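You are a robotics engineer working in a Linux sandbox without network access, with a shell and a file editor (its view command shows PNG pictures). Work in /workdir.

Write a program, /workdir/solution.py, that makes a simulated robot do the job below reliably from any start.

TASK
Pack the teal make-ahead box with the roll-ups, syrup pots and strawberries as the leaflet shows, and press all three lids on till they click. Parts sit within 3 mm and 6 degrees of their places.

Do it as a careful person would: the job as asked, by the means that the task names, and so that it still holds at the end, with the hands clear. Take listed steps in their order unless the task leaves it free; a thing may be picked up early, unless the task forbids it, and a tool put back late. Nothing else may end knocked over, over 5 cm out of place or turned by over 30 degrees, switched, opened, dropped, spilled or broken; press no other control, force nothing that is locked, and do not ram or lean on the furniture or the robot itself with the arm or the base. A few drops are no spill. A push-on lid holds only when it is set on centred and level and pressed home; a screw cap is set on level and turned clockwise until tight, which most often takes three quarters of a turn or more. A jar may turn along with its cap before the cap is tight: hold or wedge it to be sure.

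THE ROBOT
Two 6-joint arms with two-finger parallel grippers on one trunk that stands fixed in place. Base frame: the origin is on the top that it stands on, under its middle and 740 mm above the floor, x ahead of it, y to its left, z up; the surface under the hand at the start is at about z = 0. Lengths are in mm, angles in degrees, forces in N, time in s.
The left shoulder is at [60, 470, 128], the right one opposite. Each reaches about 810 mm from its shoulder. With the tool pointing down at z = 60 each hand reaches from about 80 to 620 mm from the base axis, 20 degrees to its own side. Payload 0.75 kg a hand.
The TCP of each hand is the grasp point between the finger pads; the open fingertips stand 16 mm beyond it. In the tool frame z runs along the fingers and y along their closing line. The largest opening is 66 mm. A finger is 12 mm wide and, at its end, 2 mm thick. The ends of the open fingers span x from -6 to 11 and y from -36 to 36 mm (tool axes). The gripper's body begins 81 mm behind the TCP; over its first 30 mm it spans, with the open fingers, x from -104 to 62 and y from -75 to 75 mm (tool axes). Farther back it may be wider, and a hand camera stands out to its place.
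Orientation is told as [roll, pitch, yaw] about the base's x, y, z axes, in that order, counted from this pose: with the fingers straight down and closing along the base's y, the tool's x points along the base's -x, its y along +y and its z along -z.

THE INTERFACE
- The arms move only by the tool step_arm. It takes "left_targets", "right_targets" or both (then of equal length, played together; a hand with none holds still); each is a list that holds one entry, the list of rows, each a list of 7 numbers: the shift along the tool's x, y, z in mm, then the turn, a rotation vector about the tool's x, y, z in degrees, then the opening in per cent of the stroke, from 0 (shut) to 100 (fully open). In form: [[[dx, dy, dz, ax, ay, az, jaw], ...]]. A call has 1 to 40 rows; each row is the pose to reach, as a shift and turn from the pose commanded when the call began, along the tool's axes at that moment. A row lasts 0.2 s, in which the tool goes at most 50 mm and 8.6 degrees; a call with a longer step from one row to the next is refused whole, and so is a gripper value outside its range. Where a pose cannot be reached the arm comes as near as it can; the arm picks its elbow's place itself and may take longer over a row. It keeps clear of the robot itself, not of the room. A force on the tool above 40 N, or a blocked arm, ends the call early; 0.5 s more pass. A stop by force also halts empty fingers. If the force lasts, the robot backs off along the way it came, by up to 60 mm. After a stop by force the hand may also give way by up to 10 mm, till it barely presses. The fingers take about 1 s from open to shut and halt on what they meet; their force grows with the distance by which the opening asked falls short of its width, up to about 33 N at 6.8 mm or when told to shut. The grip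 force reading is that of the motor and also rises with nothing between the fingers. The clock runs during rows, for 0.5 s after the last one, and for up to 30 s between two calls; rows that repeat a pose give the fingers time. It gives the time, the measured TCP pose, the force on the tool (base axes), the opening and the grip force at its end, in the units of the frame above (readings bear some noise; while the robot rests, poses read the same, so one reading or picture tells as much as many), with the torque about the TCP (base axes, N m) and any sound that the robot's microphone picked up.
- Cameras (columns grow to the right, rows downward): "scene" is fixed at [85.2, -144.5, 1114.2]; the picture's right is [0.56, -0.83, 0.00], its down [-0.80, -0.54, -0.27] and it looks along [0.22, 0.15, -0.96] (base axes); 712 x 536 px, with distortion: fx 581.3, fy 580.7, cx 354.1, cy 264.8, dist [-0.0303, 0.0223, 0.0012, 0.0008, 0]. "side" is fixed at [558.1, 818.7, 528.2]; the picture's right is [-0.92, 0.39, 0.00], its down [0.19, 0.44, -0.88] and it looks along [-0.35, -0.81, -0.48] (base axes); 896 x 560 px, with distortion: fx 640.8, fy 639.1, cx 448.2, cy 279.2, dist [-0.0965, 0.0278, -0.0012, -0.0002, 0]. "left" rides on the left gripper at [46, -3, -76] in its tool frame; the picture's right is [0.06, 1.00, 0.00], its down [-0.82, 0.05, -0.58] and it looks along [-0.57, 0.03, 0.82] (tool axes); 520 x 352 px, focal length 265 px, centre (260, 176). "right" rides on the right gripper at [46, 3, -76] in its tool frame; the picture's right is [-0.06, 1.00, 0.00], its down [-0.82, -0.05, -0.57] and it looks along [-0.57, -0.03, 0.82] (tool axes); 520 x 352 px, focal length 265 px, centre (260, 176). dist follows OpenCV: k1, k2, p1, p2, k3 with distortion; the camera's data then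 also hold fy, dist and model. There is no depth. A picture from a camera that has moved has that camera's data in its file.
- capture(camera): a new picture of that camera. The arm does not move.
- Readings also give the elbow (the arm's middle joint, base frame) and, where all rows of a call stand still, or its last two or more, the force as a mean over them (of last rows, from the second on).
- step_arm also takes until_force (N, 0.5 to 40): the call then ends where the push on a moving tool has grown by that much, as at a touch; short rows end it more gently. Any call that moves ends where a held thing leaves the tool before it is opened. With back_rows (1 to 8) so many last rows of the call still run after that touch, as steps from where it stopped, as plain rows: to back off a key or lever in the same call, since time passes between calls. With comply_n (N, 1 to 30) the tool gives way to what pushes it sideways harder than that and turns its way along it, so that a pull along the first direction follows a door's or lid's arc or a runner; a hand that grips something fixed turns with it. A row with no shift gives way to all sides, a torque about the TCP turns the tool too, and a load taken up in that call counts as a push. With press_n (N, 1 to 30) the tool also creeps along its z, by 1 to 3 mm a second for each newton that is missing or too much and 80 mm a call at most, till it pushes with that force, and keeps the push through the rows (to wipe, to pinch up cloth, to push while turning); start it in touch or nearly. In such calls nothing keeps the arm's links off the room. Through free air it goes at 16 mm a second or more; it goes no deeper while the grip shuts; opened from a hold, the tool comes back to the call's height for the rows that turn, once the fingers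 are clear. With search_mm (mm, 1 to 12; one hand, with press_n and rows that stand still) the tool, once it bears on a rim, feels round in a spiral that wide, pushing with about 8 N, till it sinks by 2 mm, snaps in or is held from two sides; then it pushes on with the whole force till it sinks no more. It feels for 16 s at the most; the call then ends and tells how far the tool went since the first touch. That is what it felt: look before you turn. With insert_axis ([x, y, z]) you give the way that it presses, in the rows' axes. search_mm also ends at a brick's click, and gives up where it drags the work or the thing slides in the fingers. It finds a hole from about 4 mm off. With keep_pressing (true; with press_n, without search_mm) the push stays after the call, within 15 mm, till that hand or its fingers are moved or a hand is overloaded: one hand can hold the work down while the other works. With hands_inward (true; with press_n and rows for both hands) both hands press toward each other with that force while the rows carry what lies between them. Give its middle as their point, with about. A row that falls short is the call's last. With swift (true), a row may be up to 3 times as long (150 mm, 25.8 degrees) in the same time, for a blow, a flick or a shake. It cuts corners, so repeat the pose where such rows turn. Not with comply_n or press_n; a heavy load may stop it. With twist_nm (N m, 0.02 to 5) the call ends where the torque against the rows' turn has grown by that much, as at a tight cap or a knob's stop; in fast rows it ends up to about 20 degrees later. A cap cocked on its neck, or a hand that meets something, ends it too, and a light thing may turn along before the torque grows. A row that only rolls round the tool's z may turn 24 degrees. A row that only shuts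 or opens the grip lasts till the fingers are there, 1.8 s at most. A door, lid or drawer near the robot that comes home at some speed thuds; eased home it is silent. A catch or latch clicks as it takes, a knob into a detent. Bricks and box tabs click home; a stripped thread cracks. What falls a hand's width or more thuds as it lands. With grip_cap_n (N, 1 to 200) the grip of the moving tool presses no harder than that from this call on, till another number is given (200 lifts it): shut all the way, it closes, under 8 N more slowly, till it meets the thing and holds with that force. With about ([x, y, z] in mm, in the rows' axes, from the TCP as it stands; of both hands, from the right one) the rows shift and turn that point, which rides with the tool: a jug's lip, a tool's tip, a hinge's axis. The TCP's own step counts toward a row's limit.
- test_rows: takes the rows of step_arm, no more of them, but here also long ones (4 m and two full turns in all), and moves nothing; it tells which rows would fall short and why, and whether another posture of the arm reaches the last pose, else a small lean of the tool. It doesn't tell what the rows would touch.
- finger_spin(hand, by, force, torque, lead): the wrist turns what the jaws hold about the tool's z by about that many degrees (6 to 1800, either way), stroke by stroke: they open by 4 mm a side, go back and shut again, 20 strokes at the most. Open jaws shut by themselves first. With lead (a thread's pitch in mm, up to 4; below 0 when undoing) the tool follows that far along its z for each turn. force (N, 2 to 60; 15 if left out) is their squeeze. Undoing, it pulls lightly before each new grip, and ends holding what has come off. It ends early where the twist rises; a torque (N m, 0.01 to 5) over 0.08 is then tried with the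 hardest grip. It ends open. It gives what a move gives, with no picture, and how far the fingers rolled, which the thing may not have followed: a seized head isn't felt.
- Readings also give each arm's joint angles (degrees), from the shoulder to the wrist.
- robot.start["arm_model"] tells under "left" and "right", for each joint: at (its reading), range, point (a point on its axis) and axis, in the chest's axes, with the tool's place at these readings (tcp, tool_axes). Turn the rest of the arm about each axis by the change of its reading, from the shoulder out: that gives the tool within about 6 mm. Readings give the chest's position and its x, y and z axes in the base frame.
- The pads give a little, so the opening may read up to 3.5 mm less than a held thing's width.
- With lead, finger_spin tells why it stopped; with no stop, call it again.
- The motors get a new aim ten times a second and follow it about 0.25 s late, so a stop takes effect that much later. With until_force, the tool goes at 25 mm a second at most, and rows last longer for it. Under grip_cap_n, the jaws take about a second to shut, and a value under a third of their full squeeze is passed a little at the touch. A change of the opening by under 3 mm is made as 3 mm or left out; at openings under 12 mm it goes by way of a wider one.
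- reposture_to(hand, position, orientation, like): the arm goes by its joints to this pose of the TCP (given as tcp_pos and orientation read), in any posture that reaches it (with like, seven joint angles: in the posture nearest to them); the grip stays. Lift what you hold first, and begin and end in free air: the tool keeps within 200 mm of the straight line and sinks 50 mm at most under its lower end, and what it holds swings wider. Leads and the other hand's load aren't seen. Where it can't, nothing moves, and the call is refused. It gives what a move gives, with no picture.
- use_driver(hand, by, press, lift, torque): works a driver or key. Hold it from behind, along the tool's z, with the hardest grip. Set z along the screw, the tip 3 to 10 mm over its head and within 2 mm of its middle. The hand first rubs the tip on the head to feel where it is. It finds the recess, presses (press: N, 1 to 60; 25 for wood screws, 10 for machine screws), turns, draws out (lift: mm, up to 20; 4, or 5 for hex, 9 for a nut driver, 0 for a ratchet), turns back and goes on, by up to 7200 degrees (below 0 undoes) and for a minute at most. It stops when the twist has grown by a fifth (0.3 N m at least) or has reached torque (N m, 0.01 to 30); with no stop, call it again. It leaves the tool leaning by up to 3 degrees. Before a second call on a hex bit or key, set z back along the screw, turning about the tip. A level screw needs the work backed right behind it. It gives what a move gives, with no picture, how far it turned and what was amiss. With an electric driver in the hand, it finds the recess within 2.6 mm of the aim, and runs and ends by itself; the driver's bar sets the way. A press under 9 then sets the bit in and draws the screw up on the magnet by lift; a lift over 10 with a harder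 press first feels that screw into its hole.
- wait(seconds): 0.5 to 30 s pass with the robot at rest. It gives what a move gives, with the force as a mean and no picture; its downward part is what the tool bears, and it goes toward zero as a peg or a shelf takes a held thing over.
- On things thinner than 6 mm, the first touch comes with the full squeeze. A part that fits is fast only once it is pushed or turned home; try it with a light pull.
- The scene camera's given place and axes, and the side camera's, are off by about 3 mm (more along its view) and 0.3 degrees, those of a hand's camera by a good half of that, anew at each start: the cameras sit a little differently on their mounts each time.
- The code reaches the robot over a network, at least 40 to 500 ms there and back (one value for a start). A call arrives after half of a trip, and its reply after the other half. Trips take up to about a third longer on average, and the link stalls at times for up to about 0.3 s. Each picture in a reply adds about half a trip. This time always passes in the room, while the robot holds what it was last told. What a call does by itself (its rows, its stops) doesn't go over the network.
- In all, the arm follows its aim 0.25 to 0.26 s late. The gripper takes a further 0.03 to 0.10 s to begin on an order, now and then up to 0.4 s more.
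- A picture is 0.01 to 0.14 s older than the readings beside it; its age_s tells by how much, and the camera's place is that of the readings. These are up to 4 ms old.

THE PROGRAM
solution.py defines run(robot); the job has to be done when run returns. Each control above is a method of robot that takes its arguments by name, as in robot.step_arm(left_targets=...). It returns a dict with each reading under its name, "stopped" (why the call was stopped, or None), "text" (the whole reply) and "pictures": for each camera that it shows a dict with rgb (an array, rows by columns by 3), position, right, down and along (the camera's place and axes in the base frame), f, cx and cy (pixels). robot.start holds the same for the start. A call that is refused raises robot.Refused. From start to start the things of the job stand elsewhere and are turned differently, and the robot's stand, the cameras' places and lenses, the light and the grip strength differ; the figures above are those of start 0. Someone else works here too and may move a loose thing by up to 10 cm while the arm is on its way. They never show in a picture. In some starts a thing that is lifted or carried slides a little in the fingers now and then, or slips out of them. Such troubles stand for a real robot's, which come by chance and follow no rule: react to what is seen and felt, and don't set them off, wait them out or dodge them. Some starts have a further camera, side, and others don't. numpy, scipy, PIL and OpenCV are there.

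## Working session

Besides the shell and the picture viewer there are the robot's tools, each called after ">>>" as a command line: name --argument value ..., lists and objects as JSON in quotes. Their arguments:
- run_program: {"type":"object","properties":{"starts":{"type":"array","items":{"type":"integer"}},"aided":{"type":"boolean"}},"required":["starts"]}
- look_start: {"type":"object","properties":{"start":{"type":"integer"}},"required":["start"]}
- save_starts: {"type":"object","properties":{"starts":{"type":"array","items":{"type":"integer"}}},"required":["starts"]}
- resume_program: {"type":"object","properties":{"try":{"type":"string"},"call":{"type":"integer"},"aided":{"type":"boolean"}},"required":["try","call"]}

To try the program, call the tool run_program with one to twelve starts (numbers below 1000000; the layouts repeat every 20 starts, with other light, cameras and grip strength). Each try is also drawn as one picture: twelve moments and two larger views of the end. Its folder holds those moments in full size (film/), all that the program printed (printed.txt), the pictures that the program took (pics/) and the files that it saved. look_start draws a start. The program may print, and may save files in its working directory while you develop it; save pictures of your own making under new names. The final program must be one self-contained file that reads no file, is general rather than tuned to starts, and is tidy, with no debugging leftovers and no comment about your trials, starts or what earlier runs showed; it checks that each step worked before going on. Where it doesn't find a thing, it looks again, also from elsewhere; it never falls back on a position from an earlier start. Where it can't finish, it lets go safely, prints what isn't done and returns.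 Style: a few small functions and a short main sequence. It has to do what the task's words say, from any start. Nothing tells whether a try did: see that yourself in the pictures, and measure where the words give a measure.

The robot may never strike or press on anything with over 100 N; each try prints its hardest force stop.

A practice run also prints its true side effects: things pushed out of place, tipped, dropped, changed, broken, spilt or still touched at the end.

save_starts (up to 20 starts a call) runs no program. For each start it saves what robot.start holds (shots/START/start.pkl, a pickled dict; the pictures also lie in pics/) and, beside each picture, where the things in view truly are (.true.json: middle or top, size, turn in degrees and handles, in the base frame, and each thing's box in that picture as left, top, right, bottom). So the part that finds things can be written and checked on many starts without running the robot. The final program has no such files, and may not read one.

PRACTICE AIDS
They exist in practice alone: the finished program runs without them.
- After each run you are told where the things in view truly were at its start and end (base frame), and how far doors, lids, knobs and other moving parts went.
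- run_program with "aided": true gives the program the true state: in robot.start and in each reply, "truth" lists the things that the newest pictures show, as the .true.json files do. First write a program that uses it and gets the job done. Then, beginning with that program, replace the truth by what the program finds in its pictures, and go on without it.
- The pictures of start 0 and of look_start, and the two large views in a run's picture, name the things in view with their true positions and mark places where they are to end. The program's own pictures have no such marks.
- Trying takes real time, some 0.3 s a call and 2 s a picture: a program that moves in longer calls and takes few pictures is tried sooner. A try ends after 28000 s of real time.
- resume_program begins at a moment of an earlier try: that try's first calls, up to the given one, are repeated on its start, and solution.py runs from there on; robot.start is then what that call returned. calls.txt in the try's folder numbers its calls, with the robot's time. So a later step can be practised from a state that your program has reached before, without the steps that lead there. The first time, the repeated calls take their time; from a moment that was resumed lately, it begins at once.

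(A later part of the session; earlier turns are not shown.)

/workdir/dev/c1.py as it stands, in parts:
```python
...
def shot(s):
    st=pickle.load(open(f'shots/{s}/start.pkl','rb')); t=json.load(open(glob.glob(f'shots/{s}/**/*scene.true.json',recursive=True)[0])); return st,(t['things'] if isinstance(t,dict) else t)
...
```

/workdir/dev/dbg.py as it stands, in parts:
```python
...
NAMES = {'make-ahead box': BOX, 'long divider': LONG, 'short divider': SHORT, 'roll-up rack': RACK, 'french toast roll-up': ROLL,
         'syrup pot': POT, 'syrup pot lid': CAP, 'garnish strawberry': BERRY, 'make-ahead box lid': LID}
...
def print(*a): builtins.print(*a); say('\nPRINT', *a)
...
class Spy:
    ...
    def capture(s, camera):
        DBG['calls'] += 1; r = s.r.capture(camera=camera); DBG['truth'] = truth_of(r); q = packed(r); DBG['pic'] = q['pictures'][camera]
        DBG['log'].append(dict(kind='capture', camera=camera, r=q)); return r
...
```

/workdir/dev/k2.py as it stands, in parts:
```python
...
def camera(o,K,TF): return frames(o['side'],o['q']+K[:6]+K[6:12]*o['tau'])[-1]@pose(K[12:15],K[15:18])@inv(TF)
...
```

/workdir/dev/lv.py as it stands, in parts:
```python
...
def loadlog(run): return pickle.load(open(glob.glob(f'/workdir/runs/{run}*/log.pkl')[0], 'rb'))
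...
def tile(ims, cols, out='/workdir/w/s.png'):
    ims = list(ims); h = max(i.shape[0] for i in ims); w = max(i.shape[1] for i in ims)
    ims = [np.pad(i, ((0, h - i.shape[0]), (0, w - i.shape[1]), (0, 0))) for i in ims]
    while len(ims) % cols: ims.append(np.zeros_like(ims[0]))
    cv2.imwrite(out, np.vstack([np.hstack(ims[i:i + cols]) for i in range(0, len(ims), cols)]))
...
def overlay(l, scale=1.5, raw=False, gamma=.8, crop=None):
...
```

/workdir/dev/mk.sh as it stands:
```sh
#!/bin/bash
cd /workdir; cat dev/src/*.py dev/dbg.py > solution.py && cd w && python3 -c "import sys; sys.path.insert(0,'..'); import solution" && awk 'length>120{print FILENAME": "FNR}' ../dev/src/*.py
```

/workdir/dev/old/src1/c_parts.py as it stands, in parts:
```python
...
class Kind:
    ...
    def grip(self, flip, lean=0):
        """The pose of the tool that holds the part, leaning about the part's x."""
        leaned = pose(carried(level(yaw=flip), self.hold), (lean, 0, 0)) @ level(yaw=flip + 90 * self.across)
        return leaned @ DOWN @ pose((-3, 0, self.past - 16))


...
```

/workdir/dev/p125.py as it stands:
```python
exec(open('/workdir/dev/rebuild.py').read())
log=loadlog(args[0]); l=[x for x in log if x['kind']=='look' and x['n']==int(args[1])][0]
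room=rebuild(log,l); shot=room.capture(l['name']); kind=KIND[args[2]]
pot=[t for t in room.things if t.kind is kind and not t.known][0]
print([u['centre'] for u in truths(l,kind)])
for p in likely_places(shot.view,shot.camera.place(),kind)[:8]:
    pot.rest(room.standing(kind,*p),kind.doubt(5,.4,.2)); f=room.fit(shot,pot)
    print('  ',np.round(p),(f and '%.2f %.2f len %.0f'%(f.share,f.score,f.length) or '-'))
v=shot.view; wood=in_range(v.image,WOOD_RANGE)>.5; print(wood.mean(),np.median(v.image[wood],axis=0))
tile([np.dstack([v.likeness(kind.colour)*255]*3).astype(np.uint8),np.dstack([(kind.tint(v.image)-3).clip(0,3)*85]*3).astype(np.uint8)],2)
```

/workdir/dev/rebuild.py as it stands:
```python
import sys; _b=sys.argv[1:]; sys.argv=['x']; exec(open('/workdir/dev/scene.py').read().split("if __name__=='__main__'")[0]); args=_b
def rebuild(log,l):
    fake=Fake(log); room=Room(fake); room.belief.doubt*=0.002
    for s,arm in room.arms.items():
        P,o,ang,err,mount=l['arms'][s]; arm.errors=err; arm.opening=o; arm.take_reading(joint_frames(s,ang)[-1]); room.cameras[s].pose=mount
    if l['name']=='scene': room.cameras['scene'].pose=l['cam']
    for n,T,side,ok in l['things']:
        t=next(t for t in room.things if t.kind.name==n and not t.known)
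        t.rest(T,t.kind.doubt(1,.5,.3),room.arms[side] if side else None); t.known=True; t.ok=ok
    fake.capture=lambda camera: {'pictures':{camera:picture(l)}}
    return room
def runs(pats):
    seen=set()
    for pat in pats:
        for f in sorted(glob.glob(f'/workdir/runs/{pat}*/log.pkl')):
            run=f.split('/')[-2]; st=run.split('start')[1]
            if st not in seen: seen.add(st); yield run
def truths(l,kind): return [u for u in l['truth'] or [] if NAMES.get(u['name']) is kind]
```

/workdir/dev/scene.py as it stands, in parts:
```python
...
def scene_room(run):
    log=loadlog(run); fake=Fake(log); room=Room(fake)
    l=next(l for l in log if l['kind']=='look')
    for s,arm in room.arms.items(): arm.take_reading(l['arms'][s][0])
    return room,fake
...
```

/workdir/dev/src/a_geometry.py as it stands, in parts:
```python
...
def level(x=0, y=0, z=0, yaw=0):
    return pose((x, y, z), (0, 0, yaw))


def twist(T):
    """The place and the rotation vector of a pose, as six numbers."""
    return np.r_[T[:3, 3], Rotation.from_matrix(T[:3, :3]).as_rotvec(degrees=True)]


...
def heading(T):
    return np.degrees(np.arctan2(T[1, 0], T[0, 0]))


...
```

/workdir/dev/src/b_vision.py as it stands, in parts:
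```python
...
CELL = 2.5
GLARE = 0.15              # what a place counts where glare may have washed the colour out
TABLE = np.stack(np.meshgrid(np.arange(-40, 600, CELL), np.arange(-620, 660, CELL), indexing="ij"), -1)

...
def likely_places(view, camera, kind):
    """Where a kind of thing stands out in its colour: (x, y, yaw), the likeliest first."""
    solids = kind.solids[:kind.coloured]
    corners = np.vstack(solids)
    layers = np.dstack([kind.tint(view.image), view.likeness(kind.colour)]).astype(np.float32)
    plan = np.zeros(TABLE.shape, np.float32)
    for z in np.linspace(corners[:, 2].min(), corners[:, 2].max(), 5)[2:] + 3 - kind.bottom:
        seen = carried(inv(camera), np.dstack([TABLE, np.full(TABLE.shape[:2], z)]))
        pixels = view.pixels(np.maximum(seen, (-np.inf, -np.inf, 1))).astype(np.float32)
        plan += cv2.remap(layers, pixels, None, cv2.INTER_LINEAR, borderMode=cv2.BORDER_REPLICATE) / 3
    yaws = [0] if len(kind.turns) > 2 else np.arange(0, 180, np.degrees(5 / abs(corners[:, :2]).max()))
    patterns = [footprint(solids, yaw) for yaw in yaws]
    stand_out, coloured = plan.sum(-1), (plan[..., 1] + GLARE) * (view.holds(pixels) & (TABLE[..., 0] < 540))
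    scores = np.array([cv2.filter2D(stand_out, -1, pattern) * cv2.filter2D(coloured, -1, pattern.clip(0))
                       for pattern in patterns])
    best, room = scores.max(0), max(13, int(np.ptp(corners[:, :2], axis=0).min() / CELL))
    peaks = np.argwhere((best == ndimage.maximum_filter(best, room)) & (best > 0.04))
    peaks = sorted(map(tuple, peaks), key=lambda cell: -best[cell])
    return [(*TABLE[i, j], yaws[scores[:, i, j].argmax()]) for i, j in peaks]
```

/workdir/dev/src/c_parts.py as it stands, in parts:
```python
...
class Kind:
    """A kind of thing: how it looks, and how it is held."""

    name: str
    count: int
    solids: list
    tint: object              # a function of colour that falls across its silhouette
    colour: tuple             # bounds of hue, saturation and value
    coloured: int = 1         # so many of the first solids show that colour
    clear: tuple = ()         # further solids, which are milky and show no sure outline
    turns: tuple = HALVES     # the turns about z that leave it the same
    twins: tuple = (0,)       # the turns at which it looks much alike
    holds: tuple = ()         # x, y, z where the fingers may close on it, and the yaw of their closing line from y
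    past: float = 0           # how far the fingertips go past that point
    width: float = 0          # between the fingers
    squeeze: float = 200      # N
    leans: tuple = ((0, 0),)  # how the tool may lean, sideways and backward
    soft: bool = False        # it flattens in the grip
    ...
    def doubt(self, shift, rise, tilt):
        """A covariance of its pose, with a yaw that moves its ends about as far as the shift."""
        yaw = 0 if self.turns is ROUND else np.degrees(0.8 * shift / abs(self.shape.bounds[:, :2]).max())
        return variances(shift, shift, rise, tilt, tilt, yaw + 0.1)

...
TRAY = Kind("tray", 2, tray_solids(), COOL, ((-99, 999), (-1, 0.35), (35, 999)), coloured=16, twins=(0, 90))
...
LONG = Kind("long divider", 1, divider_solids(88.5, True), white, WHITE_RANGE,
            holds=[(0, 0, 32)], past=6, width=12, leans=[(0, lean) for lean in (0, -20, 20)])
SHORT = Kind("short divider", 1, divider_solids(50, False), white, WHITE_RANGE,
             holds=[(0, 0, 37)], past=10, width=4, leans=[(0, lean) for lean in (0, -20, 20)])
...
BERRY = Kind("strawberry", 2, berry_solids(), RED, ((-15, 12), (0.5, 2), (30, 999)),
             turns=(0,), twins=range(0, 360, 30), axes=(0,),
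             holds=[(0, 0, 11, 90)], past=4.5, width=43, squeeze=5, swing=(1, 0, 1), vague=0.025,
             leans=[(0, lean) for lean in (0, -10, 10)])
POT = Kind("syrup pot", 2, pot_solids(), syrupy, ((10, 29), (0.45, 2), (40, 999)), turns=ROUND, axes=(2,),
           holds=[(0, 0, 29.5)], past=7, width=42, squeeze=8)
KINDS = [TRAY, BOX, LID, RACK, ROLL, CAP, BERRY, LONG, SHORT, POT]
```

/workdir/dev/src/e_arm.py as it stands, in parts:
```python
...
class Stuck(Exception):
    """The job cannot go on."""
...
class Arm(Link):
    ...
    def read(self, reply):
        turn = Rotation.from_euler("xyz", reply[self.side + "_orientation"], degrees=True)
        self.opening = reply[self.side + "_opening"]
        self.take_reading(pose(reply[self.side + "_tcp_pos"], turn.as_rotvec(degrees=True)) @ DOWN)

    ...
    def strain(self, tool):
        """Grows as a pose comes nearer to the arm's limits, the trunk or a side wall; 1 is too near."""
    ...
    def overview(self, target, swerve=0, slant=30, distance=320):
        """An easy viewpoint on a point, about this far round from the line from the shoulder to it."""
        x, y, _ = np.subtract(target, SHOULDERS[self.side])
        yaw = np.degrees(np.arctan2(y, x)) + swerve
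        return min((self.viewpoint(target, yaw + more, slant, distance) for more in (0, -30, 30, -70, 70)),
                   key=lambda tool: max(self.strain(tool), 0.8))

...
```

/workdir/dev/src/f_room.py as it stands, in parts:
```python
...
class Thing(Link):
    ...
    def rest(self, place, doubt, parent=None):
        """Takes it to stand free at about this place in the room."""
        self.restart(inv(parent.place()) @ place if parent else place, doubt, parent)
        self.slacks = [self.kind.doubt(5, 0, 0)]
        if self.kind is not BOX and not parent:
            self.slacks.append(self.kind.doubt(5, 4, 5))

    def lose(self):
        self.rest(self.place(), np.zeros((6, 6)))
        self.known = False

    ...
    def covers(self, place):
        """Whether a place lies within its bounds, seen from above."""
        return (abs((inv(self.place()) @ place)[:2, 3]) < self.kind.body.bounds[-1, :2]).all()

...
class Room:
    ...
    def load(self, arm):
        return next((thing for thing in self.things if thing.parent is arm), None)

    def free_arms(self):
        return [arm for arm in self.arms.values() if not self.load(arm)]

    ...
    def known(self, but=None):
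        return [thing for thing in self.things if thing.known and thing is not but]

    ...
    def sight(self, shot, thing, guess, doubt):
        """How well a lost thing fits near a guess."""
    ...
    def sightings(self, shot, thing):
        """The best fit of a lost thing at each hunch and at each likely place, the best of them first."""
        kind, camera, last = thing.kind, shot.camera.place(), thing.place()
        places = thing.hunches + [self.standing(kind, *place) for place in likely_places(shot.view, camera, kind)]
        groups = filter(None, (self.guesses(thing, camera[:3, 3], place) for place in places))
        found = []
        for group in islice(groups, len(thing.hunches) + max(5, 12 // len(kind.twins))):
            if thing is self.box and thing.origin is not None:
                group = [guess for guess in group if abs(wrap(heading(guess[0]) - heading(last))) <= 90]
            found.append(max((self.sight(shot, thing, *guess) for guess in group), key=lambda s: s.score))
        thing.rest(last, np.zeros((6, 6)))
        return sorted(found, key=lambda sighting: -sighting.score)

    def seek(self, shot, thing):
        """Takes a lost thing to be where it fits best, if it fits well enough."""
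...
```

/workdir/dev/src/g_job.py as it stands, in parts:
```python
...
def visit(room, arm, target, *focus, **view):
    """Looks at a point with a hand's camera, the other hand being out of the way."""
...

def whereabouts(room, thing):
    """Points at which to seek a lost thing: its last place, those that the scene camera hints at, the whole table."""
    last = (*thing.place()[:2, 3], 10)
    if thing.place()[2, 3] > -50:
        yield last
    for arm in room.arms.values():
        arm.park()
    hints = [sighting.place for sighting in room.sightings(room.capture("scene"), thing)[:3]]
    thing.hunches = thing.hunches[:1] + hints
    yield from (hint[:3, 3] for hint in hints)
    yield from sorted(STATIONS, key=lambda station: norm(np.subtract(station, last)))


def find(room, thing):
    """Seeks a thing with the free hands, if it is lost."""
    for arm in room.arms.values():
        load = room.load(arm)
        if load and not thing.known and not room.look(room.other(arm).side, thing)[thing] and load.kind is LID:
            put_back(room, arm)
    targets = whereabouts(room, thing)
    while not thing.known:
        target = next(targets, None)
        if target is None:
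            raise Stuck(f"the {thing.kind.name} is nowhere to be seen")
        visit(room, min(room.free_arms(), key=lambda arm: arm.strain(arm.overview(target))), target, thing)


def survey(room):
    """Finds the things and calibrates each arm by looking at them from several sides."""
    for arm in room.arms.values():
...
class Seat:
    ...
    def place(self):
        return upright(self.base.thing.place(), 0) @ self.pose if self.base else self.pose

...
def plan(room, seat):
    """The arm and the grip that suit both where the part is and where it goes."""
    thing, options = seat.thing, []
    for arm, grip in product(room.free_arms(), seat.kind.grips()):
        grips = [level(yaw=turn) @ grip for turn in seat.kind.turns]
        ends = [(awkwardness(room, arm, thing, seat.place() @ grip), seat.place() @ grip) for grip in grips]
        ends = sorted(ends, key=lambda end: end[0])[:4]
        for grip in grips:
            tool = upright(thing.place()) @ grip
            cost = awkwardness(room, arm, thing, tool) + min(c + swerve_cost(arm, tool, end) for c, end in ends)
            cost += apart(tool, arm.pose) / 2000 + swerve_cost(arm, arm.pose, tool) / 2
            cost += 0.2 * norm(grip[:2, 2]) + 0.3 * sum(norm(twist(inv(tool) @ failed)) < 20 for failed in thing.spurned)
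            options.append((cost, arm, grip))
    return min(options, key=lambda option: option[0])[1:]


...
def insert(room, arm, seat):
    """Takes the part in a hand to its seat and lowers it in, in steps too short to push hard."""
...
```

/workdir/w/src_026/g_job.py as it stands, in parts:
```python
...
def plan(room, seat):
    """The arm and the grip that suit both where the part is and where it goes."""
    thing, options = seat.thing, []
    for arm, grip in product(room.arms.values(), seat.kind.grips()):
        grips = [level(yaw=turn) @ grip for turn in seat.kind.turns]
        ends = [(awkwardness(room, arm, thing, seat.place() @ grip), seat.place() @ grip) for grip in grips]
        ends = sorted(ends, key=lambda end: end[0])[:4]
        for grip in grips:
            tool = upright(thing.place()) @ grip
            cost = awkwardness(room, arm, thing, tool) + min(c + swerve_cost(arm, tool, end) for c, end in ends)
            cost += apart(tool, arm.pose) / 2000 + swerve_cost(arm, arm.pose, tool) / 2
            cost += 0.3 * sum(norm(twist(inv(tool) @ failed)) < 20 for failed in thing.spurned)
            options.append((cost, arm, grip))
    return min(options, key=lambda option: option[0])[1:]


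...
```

```bash
cd /workdir && cat > dev/hints.py <<'EOF'
exec(open('/workdir/dev/rebuild.py').read())
for run in runs(args):
    room,fake=scene_room(run); shot=room.capture('scene'); tr=fake.cap.get('truth'); tr=tr['things'] if isinstance(tr,dict) else tr
    print('==',run)
    for t in room.things:
        S=room.sightings(shot,t)
        if t.kind in (POT,BERRY,LONG,SHORT):
            c=[u for u in tr if NAMES.get(u['name']) is t.kind]
            print('  ',t.kind.name,' '.join('%.2f%s(%.0f)'%(s.score,'*'*bool(s.sure),min(norm(u['centre'][:2]-s.place[:2,3]) for u in c)) for s in S[:5]))
        best=next((s for s in S if s.sure),None)
        if best: t.rest(best.place,best.doubt); t.known=True
EOF
python3 dev/hints.py 026_start14 026_start18 026_start21 > w/h1.txt & python3 dev/hints.py 026_start27 026_start32 025_start8 > w/h2.txt; wait; cat w/h1.txt w/h2.txt
```

```text
== 026_start14
   strawberry 0.92*(7) 0.87*(7) 0.80*(165) 0.77*(88) 0.33(328)
   strawberry 0.87*(7) 0.80*(165) 0.77*(88) 0.33(328) 0.32(344)
   long divider 0.86*(6) 0.44(67) 0.39(445) 0.38(402) 0.35(436)
   short divider 0.96*(6) 0.42(486) 0.40(750) 0.37(464) 0.32(244)
   syrup pot 0.58*(13) 0.54(12) 0.24(468) 0.14(223) 0.12(314)
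   syrup pot 0.54(12) 0.37(470) 0.24(468) 0.14(223) 0.12(314)
== 026_start18
   strawberry 0.92*(6) 0.84*(92) 0.84*(6) 0.77*(168) 0.02(257)
   strawberry 0.84*(92) 0.84*(6) 0.77*(168) 0.03(311) 0.02(257)
   long divider 0.86*(7) 0.41(110) 0.39(410) 0.38(554) 0.34(436)
   short divider 0.94*(7) 0.54(316) 0.43(476) 0.39(314) 0.36(425)
   syrup pot 0.55(10) 0.38(147) 0.19(272) 0.18(462) 0.17(302)
   syrup pot 0.55(10) 0.38(147) 0.19(272) 0.18(462) 0.17(302)
== 026_start21
   strawberry 0.99*(5) 0.98*(5) 0.62*(79) 0.19(129) 0.14(176)
   strawberry 0.98*(5) 0.62*(79) 0.19(129) 0.14(96) 0.14(176)
   long divider 0.81*(9) 0.40(121) 0.34(445) 0.26(447) 0.25(464)
   short divider 0.84*(7) 0.44(354) 0.40(426) 0.22(252) 0.21(204)
   syrup pot 0.47(2) 0.35(2) 0.22(962) 0.11(238) 0.11(262)
   syrup pot 0.47(2) 0.35(2) 0.22(962) 0.11(238) 0.11(262)
== 026_start27
   strawberry 0.98*(4) 0.98*(7) 0.84*(97) 0.80*(185) 0.22(66)
   strawberry 0.98*(7) 0.84*(97) 0.80*(185) 0.29(343) 0.22(66)
   long divider 0.85*(6) 0.47(50) 0.43(68) 0.41(445) 0.39(404)
   short divider 0.96*(7) 0.37(464) 0.21(496) 0.20(289) 0.20(287)
   syrup pot 0.76*(6) 0.54(6) 0.23(306) 0.17(225) 0.17(257)
   syrup pot 0.54(6) 0.23(306) 0.21(250) 0.17(225) 0.17(257)
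== 026_start32
   strawberry 0.91*(8) 0.88*(7) 0.85*(148) 0.32(307) 0.18(381)
   strawberry 0.88*(7) 0.85*(148) 0.85*(73) 0.32(307) 0.18(381)
   long divider 0.88*(7) 0.66*(353) 0.42(431) 0.42(52) 0.36(685)
   short divider 0.87*(7) 0.76*(325) 0.75*(274) 0.31(744) 0.24(356)
   syrup pot 0.54(8) 0.51(8) 0.18(323) 0.15(975) 0.13(931)
   syrup pot 0.54(8) 0.51(8) 0.18(323) 0.15(975) 0.13(931)
== 025_start8
   strawberry 0.99*(10) 0.99*(9) 0.84*(96) 0.75*(172) 0.18(120)
   strawberry 0.99*(9) 0.84*(96) 0.75*(172) 0.18(120) 0.03(171)
   long divider 0.69*(11) 0.43(38) 0.21(617) 0.20(607) 0.18(485)
   short divider 0.88*(10) 0.47*(615) 0.30(450) 0.27(798) 0.20(381)
   syrup pot 0.55*(13) 0.51(13) 0.34(797) 0.33(220) 0.27(336)
   syrup pot 0.51(13) 0.34(797) 0.33(220) 0.27(336) 0.12(247)
```

```bash
cd /workdir && cat > dev/case.py <<'EOF'
exec(open('/workdir/dev/rebuild.py').read())
cases=pickle.load(open('/workdir/w/recall.pkl','rb')); ims=[]
for i in map(int,args):
    run,small,l,name,u=cases[i]; kind=KIND[name]; room=rebuild(small,l)
    t=min([t for t in room.things if t.kind is kind and t.known],key=lambda t:norm(t.place()[:2,3]-u['centre'][:2])); was=t.place()
    t.lose(); shot=room.capture(l['name']); print(i,run,name,'was',was[:3,3].round(),round(heading(was)))
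    for s in room.sightings(shot,t)[:3]: print('   %.2f'%s.score,s.sure,s.place[:3,3].round(),round(heading(s.place)))
    print('   places',np.round(likely_places(shot.view,shot.camera.place(),kind)[:3]).tolist())
    room.seek(shot,t); l=dict(l); l['things']=[(x.kind.name,x.place(),None,True if x is t else None) for x in room.known()]; ims.append(overlay(l,1.2))
tile(ims,3)
EOF
python3 dev/case.py 51 113 53 85 71 275
```

```text
51 026_start19 strawberry was [259. 187.   6.] -87
   0.79 True [258. 191.   6.] 91
   0.05 False [ 73. -76.   2.] -117
   0.01 False [314. -73.   2.] -28
   places [[258.0, 190.0, 92.0], [252.0, 245.0, 92.0], [315.0, 85.0, 119.0]]
113 026_start5 strawberry was [248. 261.   5.] -89
   0.94 True [248. 260.   6.] -98
   0.00 False [188. 128.   2.] 79
   places [[248.0, 268.0, 119.0], [260.0, 200.0, 132.0], [255.0, 332.0, 145.0]]
53 026_start19 long divider was [ 294. -259.    4.] 91
   0.64 True [ 294. -242.    4.] 91
   0.12 False [ 223. -217.    4.] 116
   0.06 False [ 317. -150.    4.] 89
   places [[292.0, -242.0, 91.0], [252.0, -238.0, 91.0], [512.0, 22.0, 62.0]]
85 026_start27 long divider was [ 279. -162.    4.] 90
   0.77 True [ 278. -206.    4.] 90
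   0.75 True [ 279. -145.    4.] 90
   0.55 True [ 223. -149.    0.] 90
   places [[65.0, -2.0, 133.0], [278.0, -145.0, 91.0], [238.0, -140.0, 91.0]]
71 026_start21 short divider was [ 245. -227.    5.] 90
   0.64 True [ 245. -205.    4.] 91
   0.02 False [ 215. -316.    0.] 153
   0.02 False [ 170. -296.    0.] 157
   places [[158.0, -240.0, 52.0], [338.0, -288.0, 6.0], [348.0, -218.0, 17.0]]
275 024_start3 long divider was [ 286. -257.    5.] 90
   0.67 True [ 286. -303.    4.] 90
   0.64 True [ 286. -240.    4.] 90
   0.52 True [ 231. -238.    4.] 90
   places [[285.0, -240.0, 91.0], [245.0, -238.0, 91.0], [68.0, -95.0, 133.0]]
```

View /workdir/w/s.png

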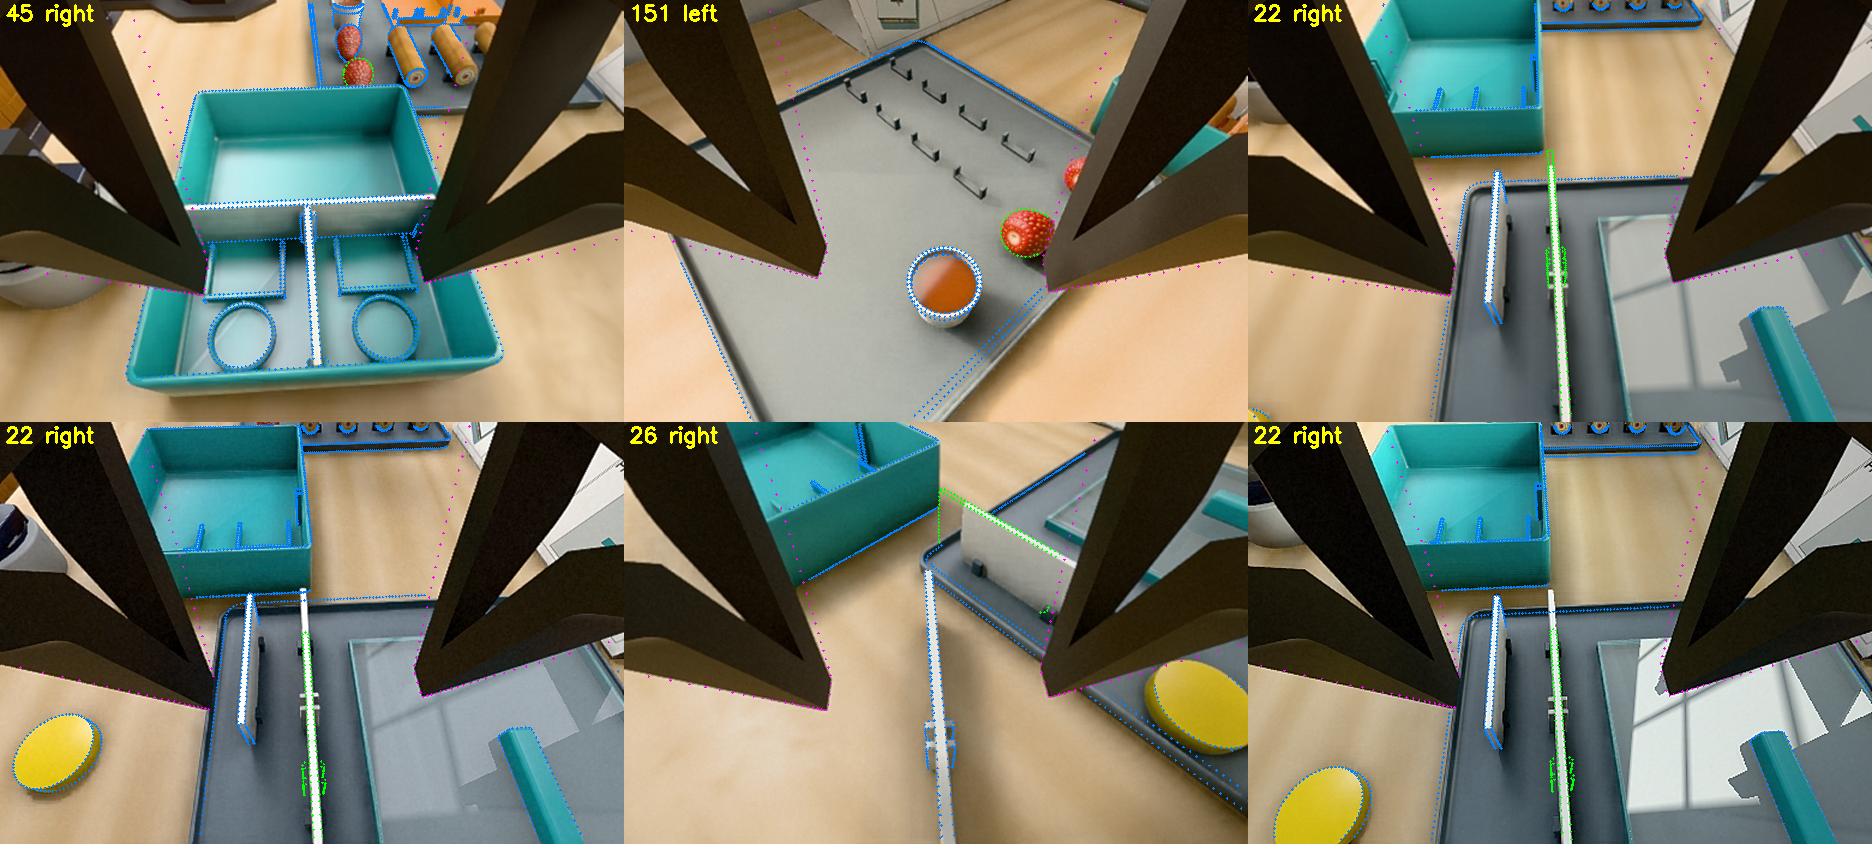

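```bash
cd /workdir && cat > w/e3.py <<'EOF'
import sys; sys.path.insert(0,'/workdir/dev'); from ed import *
sub('f_','''        for group in islice(groups, len(thing.hunches) + max(5, 12 // len(kind.twins))):
''','''        for rank, group in enumerate(islice(groups, len(thing.hunches) + max(5, 12 // len(kind.twins)))):
''')
sub('f_','''            found.append(max((self.sight(shot, thing, *guess) for guess in group), key=lambda s: s.score))
''','''            best = max((self.sight(shot, thing, *guess) for guess in group), key=lambda sighting: sighting.score)
            found.append(best._replace(score=best.score - 0.05 * min(rank, 3)))
''')
sub('g_','''    targets = whereabouts(room, thing)
    while not thing.known:
        target = next(targets, None)
        if target is None:
            raise Stuck(f"the {thing.kind.name} is nowhere to be seen")
        visit(room, min(room.free_arms(), key=lambda arm: arm.strain(arm.overview(target))), target, thing)
''','''    targets = whereabouts(room, thing)
    while not thing.known:
        target = next(targets, None)
        if target is None:
            raise Stuck(f"the {thing.kind.name} is nowhere to be seen")
        if spot(room, thing, target, 0):
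            thing.hunches = [thing.place()]
            thing.lose()
            spot(room, thing, thing.place()[:3, 3], 40)
''')
sub('g_','''def whereabouts(''','''def spot(room, thing, target, swerve):
    """Seeks a lost thing round a point, with the free hand that gets there best."""
    arm = min(room.free_arms(), key=lambda arm: arm.strain(arm.overview(target)))
    visit(room, arm, target, thing, swerve=swerve)
    return thing.known


def whereabouts(''')
sub('g_','''    """Seeks a thing with the free hands, if it is lost."""''','''    """Seeks a thing if it is lost; a find counts once a second look, centred on it, bears it out."""''')
sub('g_','''            cost += 0.2 * norm(grip[:2, 2]) + 0.3 * sum(norm(twist(inv(tool) @ failed)) < 20 for failed in thing.spurned)
''','''            cost += 0.3 * sum(norm(twist(inv(tool) @ failed)) < 20 for failed in thing.spurned)
            cost += 0.2 * norm(grip[:2, 2])
''')
EOF
python3 w/e3.py; dev/mk.sh; cp -r dev/src w/src_027; python3 dev/p125.py 2>/dev/null; cat > dev/heap.py <<'EOF'
exec(open('/workdir/dev/rebuild.py').read())
log=loadlog(args[0]); kind=KIND[args[1]]; ims=[]
for n in map(int,args[2:]):
    l=[x for x in log if x['kind']=='look' and x['n']==n][0]
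    room=rebuild(log,l); shot=room.capture(l['name'])
    for t in room.known():
        if t is not room.box and t.kind is not TRAY and room.box.covers(t.place()): t.rest(t.place(),t.kind.doubt(1,.5,.3),room.box)
    t=[t for t in room.things if t.kind is kind and not t.known][0]; t.origin=level()
    print(n,l['name'],[(u['centre'],u['yaw']) for u in truths(l,kind)])
    for s in room.sightings(shot,t)[:3]: print('   %.2f'%s.score,s.sure,s.place[:3,3].round(),round(heading(s.place)))
    room.seek(shot,t); l=dict(l); l['things']=[(x.kind.name,x.place(),None,True if x is t else None) for x in room.known()]; ims.append(overlay(l,1.2))
tile(ims,3)
EOF
time python3 dev/heap.py 026_start16 strawberry 196 198 199
```

```text
196 left [([253.0, 360.0, 21.0], -90.0), ([301.0, 140.0, 39.0], -64.0)]
   0.70 True [296. 140.  27.] -82
   0.57 True [281.  37.  66.] -121
   0.49 False [282.  48.  67.] 124
198 left [([253.0, 360.0, 21.0], -90.0), ([301.0, 140.0, 39.0], -64.0)]
   0.72 True [299. 138.  21.] -83
   0.53 True [212.  33.  62.] -64
   0.49 False [214.  48.  65.] 67
199 left [([253.0, 360.0, 21.0], -90.0), ([301.0, 140.0, 39.0], -64.0)]
   0.53 False [300. 136.  21.] -56
   0.49 False [206.  60.  69.] 86
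   0.26 False [282.  54.  58.] -88
real	0m24.519s
user	0m24.609s
sys	0m0.187s
```

View /workdir/w/s.png

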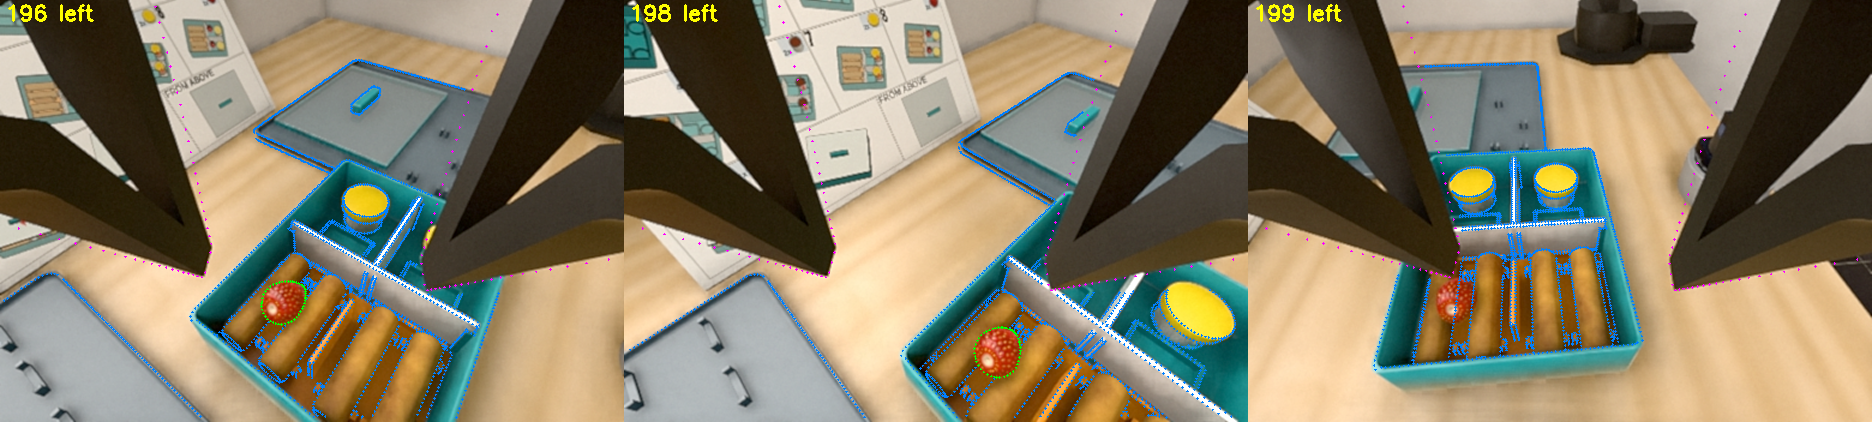

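```bash
cd /workdir && cat > w/e4.py <<'EOF'
import sys; sys.path.insert(0,'/workdir/dev'); from ed import *
sub('b_','''GLARE = 0.15              # what a place counts where glare may have washed the colour out
''','')
sub('b_','(plan[..., 1] + GLARE) *','(plan[..., 1] + kind.gloss) *')
sub('c_','''    clear: tuple = ()  ''','''    gloss: float = 0          # what a place counts where glare may have washed that colour out
    clear: tuple = ()  ''')
sub('c_','''           holds=[(0, 0, 29.5)], past=7''','''           gloss=0.15, holds=[(0, 0, 29.5)], past=7''')
EOF
python3 w/e4.py; dev/mk.sh; rm -r w/src_027; cp -r dev/src w/src_027; python3 dev/heap.py 026_start16 strawberry 196 198 199
```

```text
196 left [([253.0, 360.0, 21.0], -90.0), ([301.0, 140.0, 39.0], -64.0)]
   0.70 True [296. 140.  27.] -82
198 left [([253.0, 360.0, 21.0], -90.0), ([301.0, 140.0, 39.0], -64.0)]
   0.72 True [299. 137.  20.] -78
199 left [([253.0, 360.0, 21.0], -90.0), ([301.0, 140.0, 39.0], -64.0)]
   0.58 True [300. 136.  21.] -56
```

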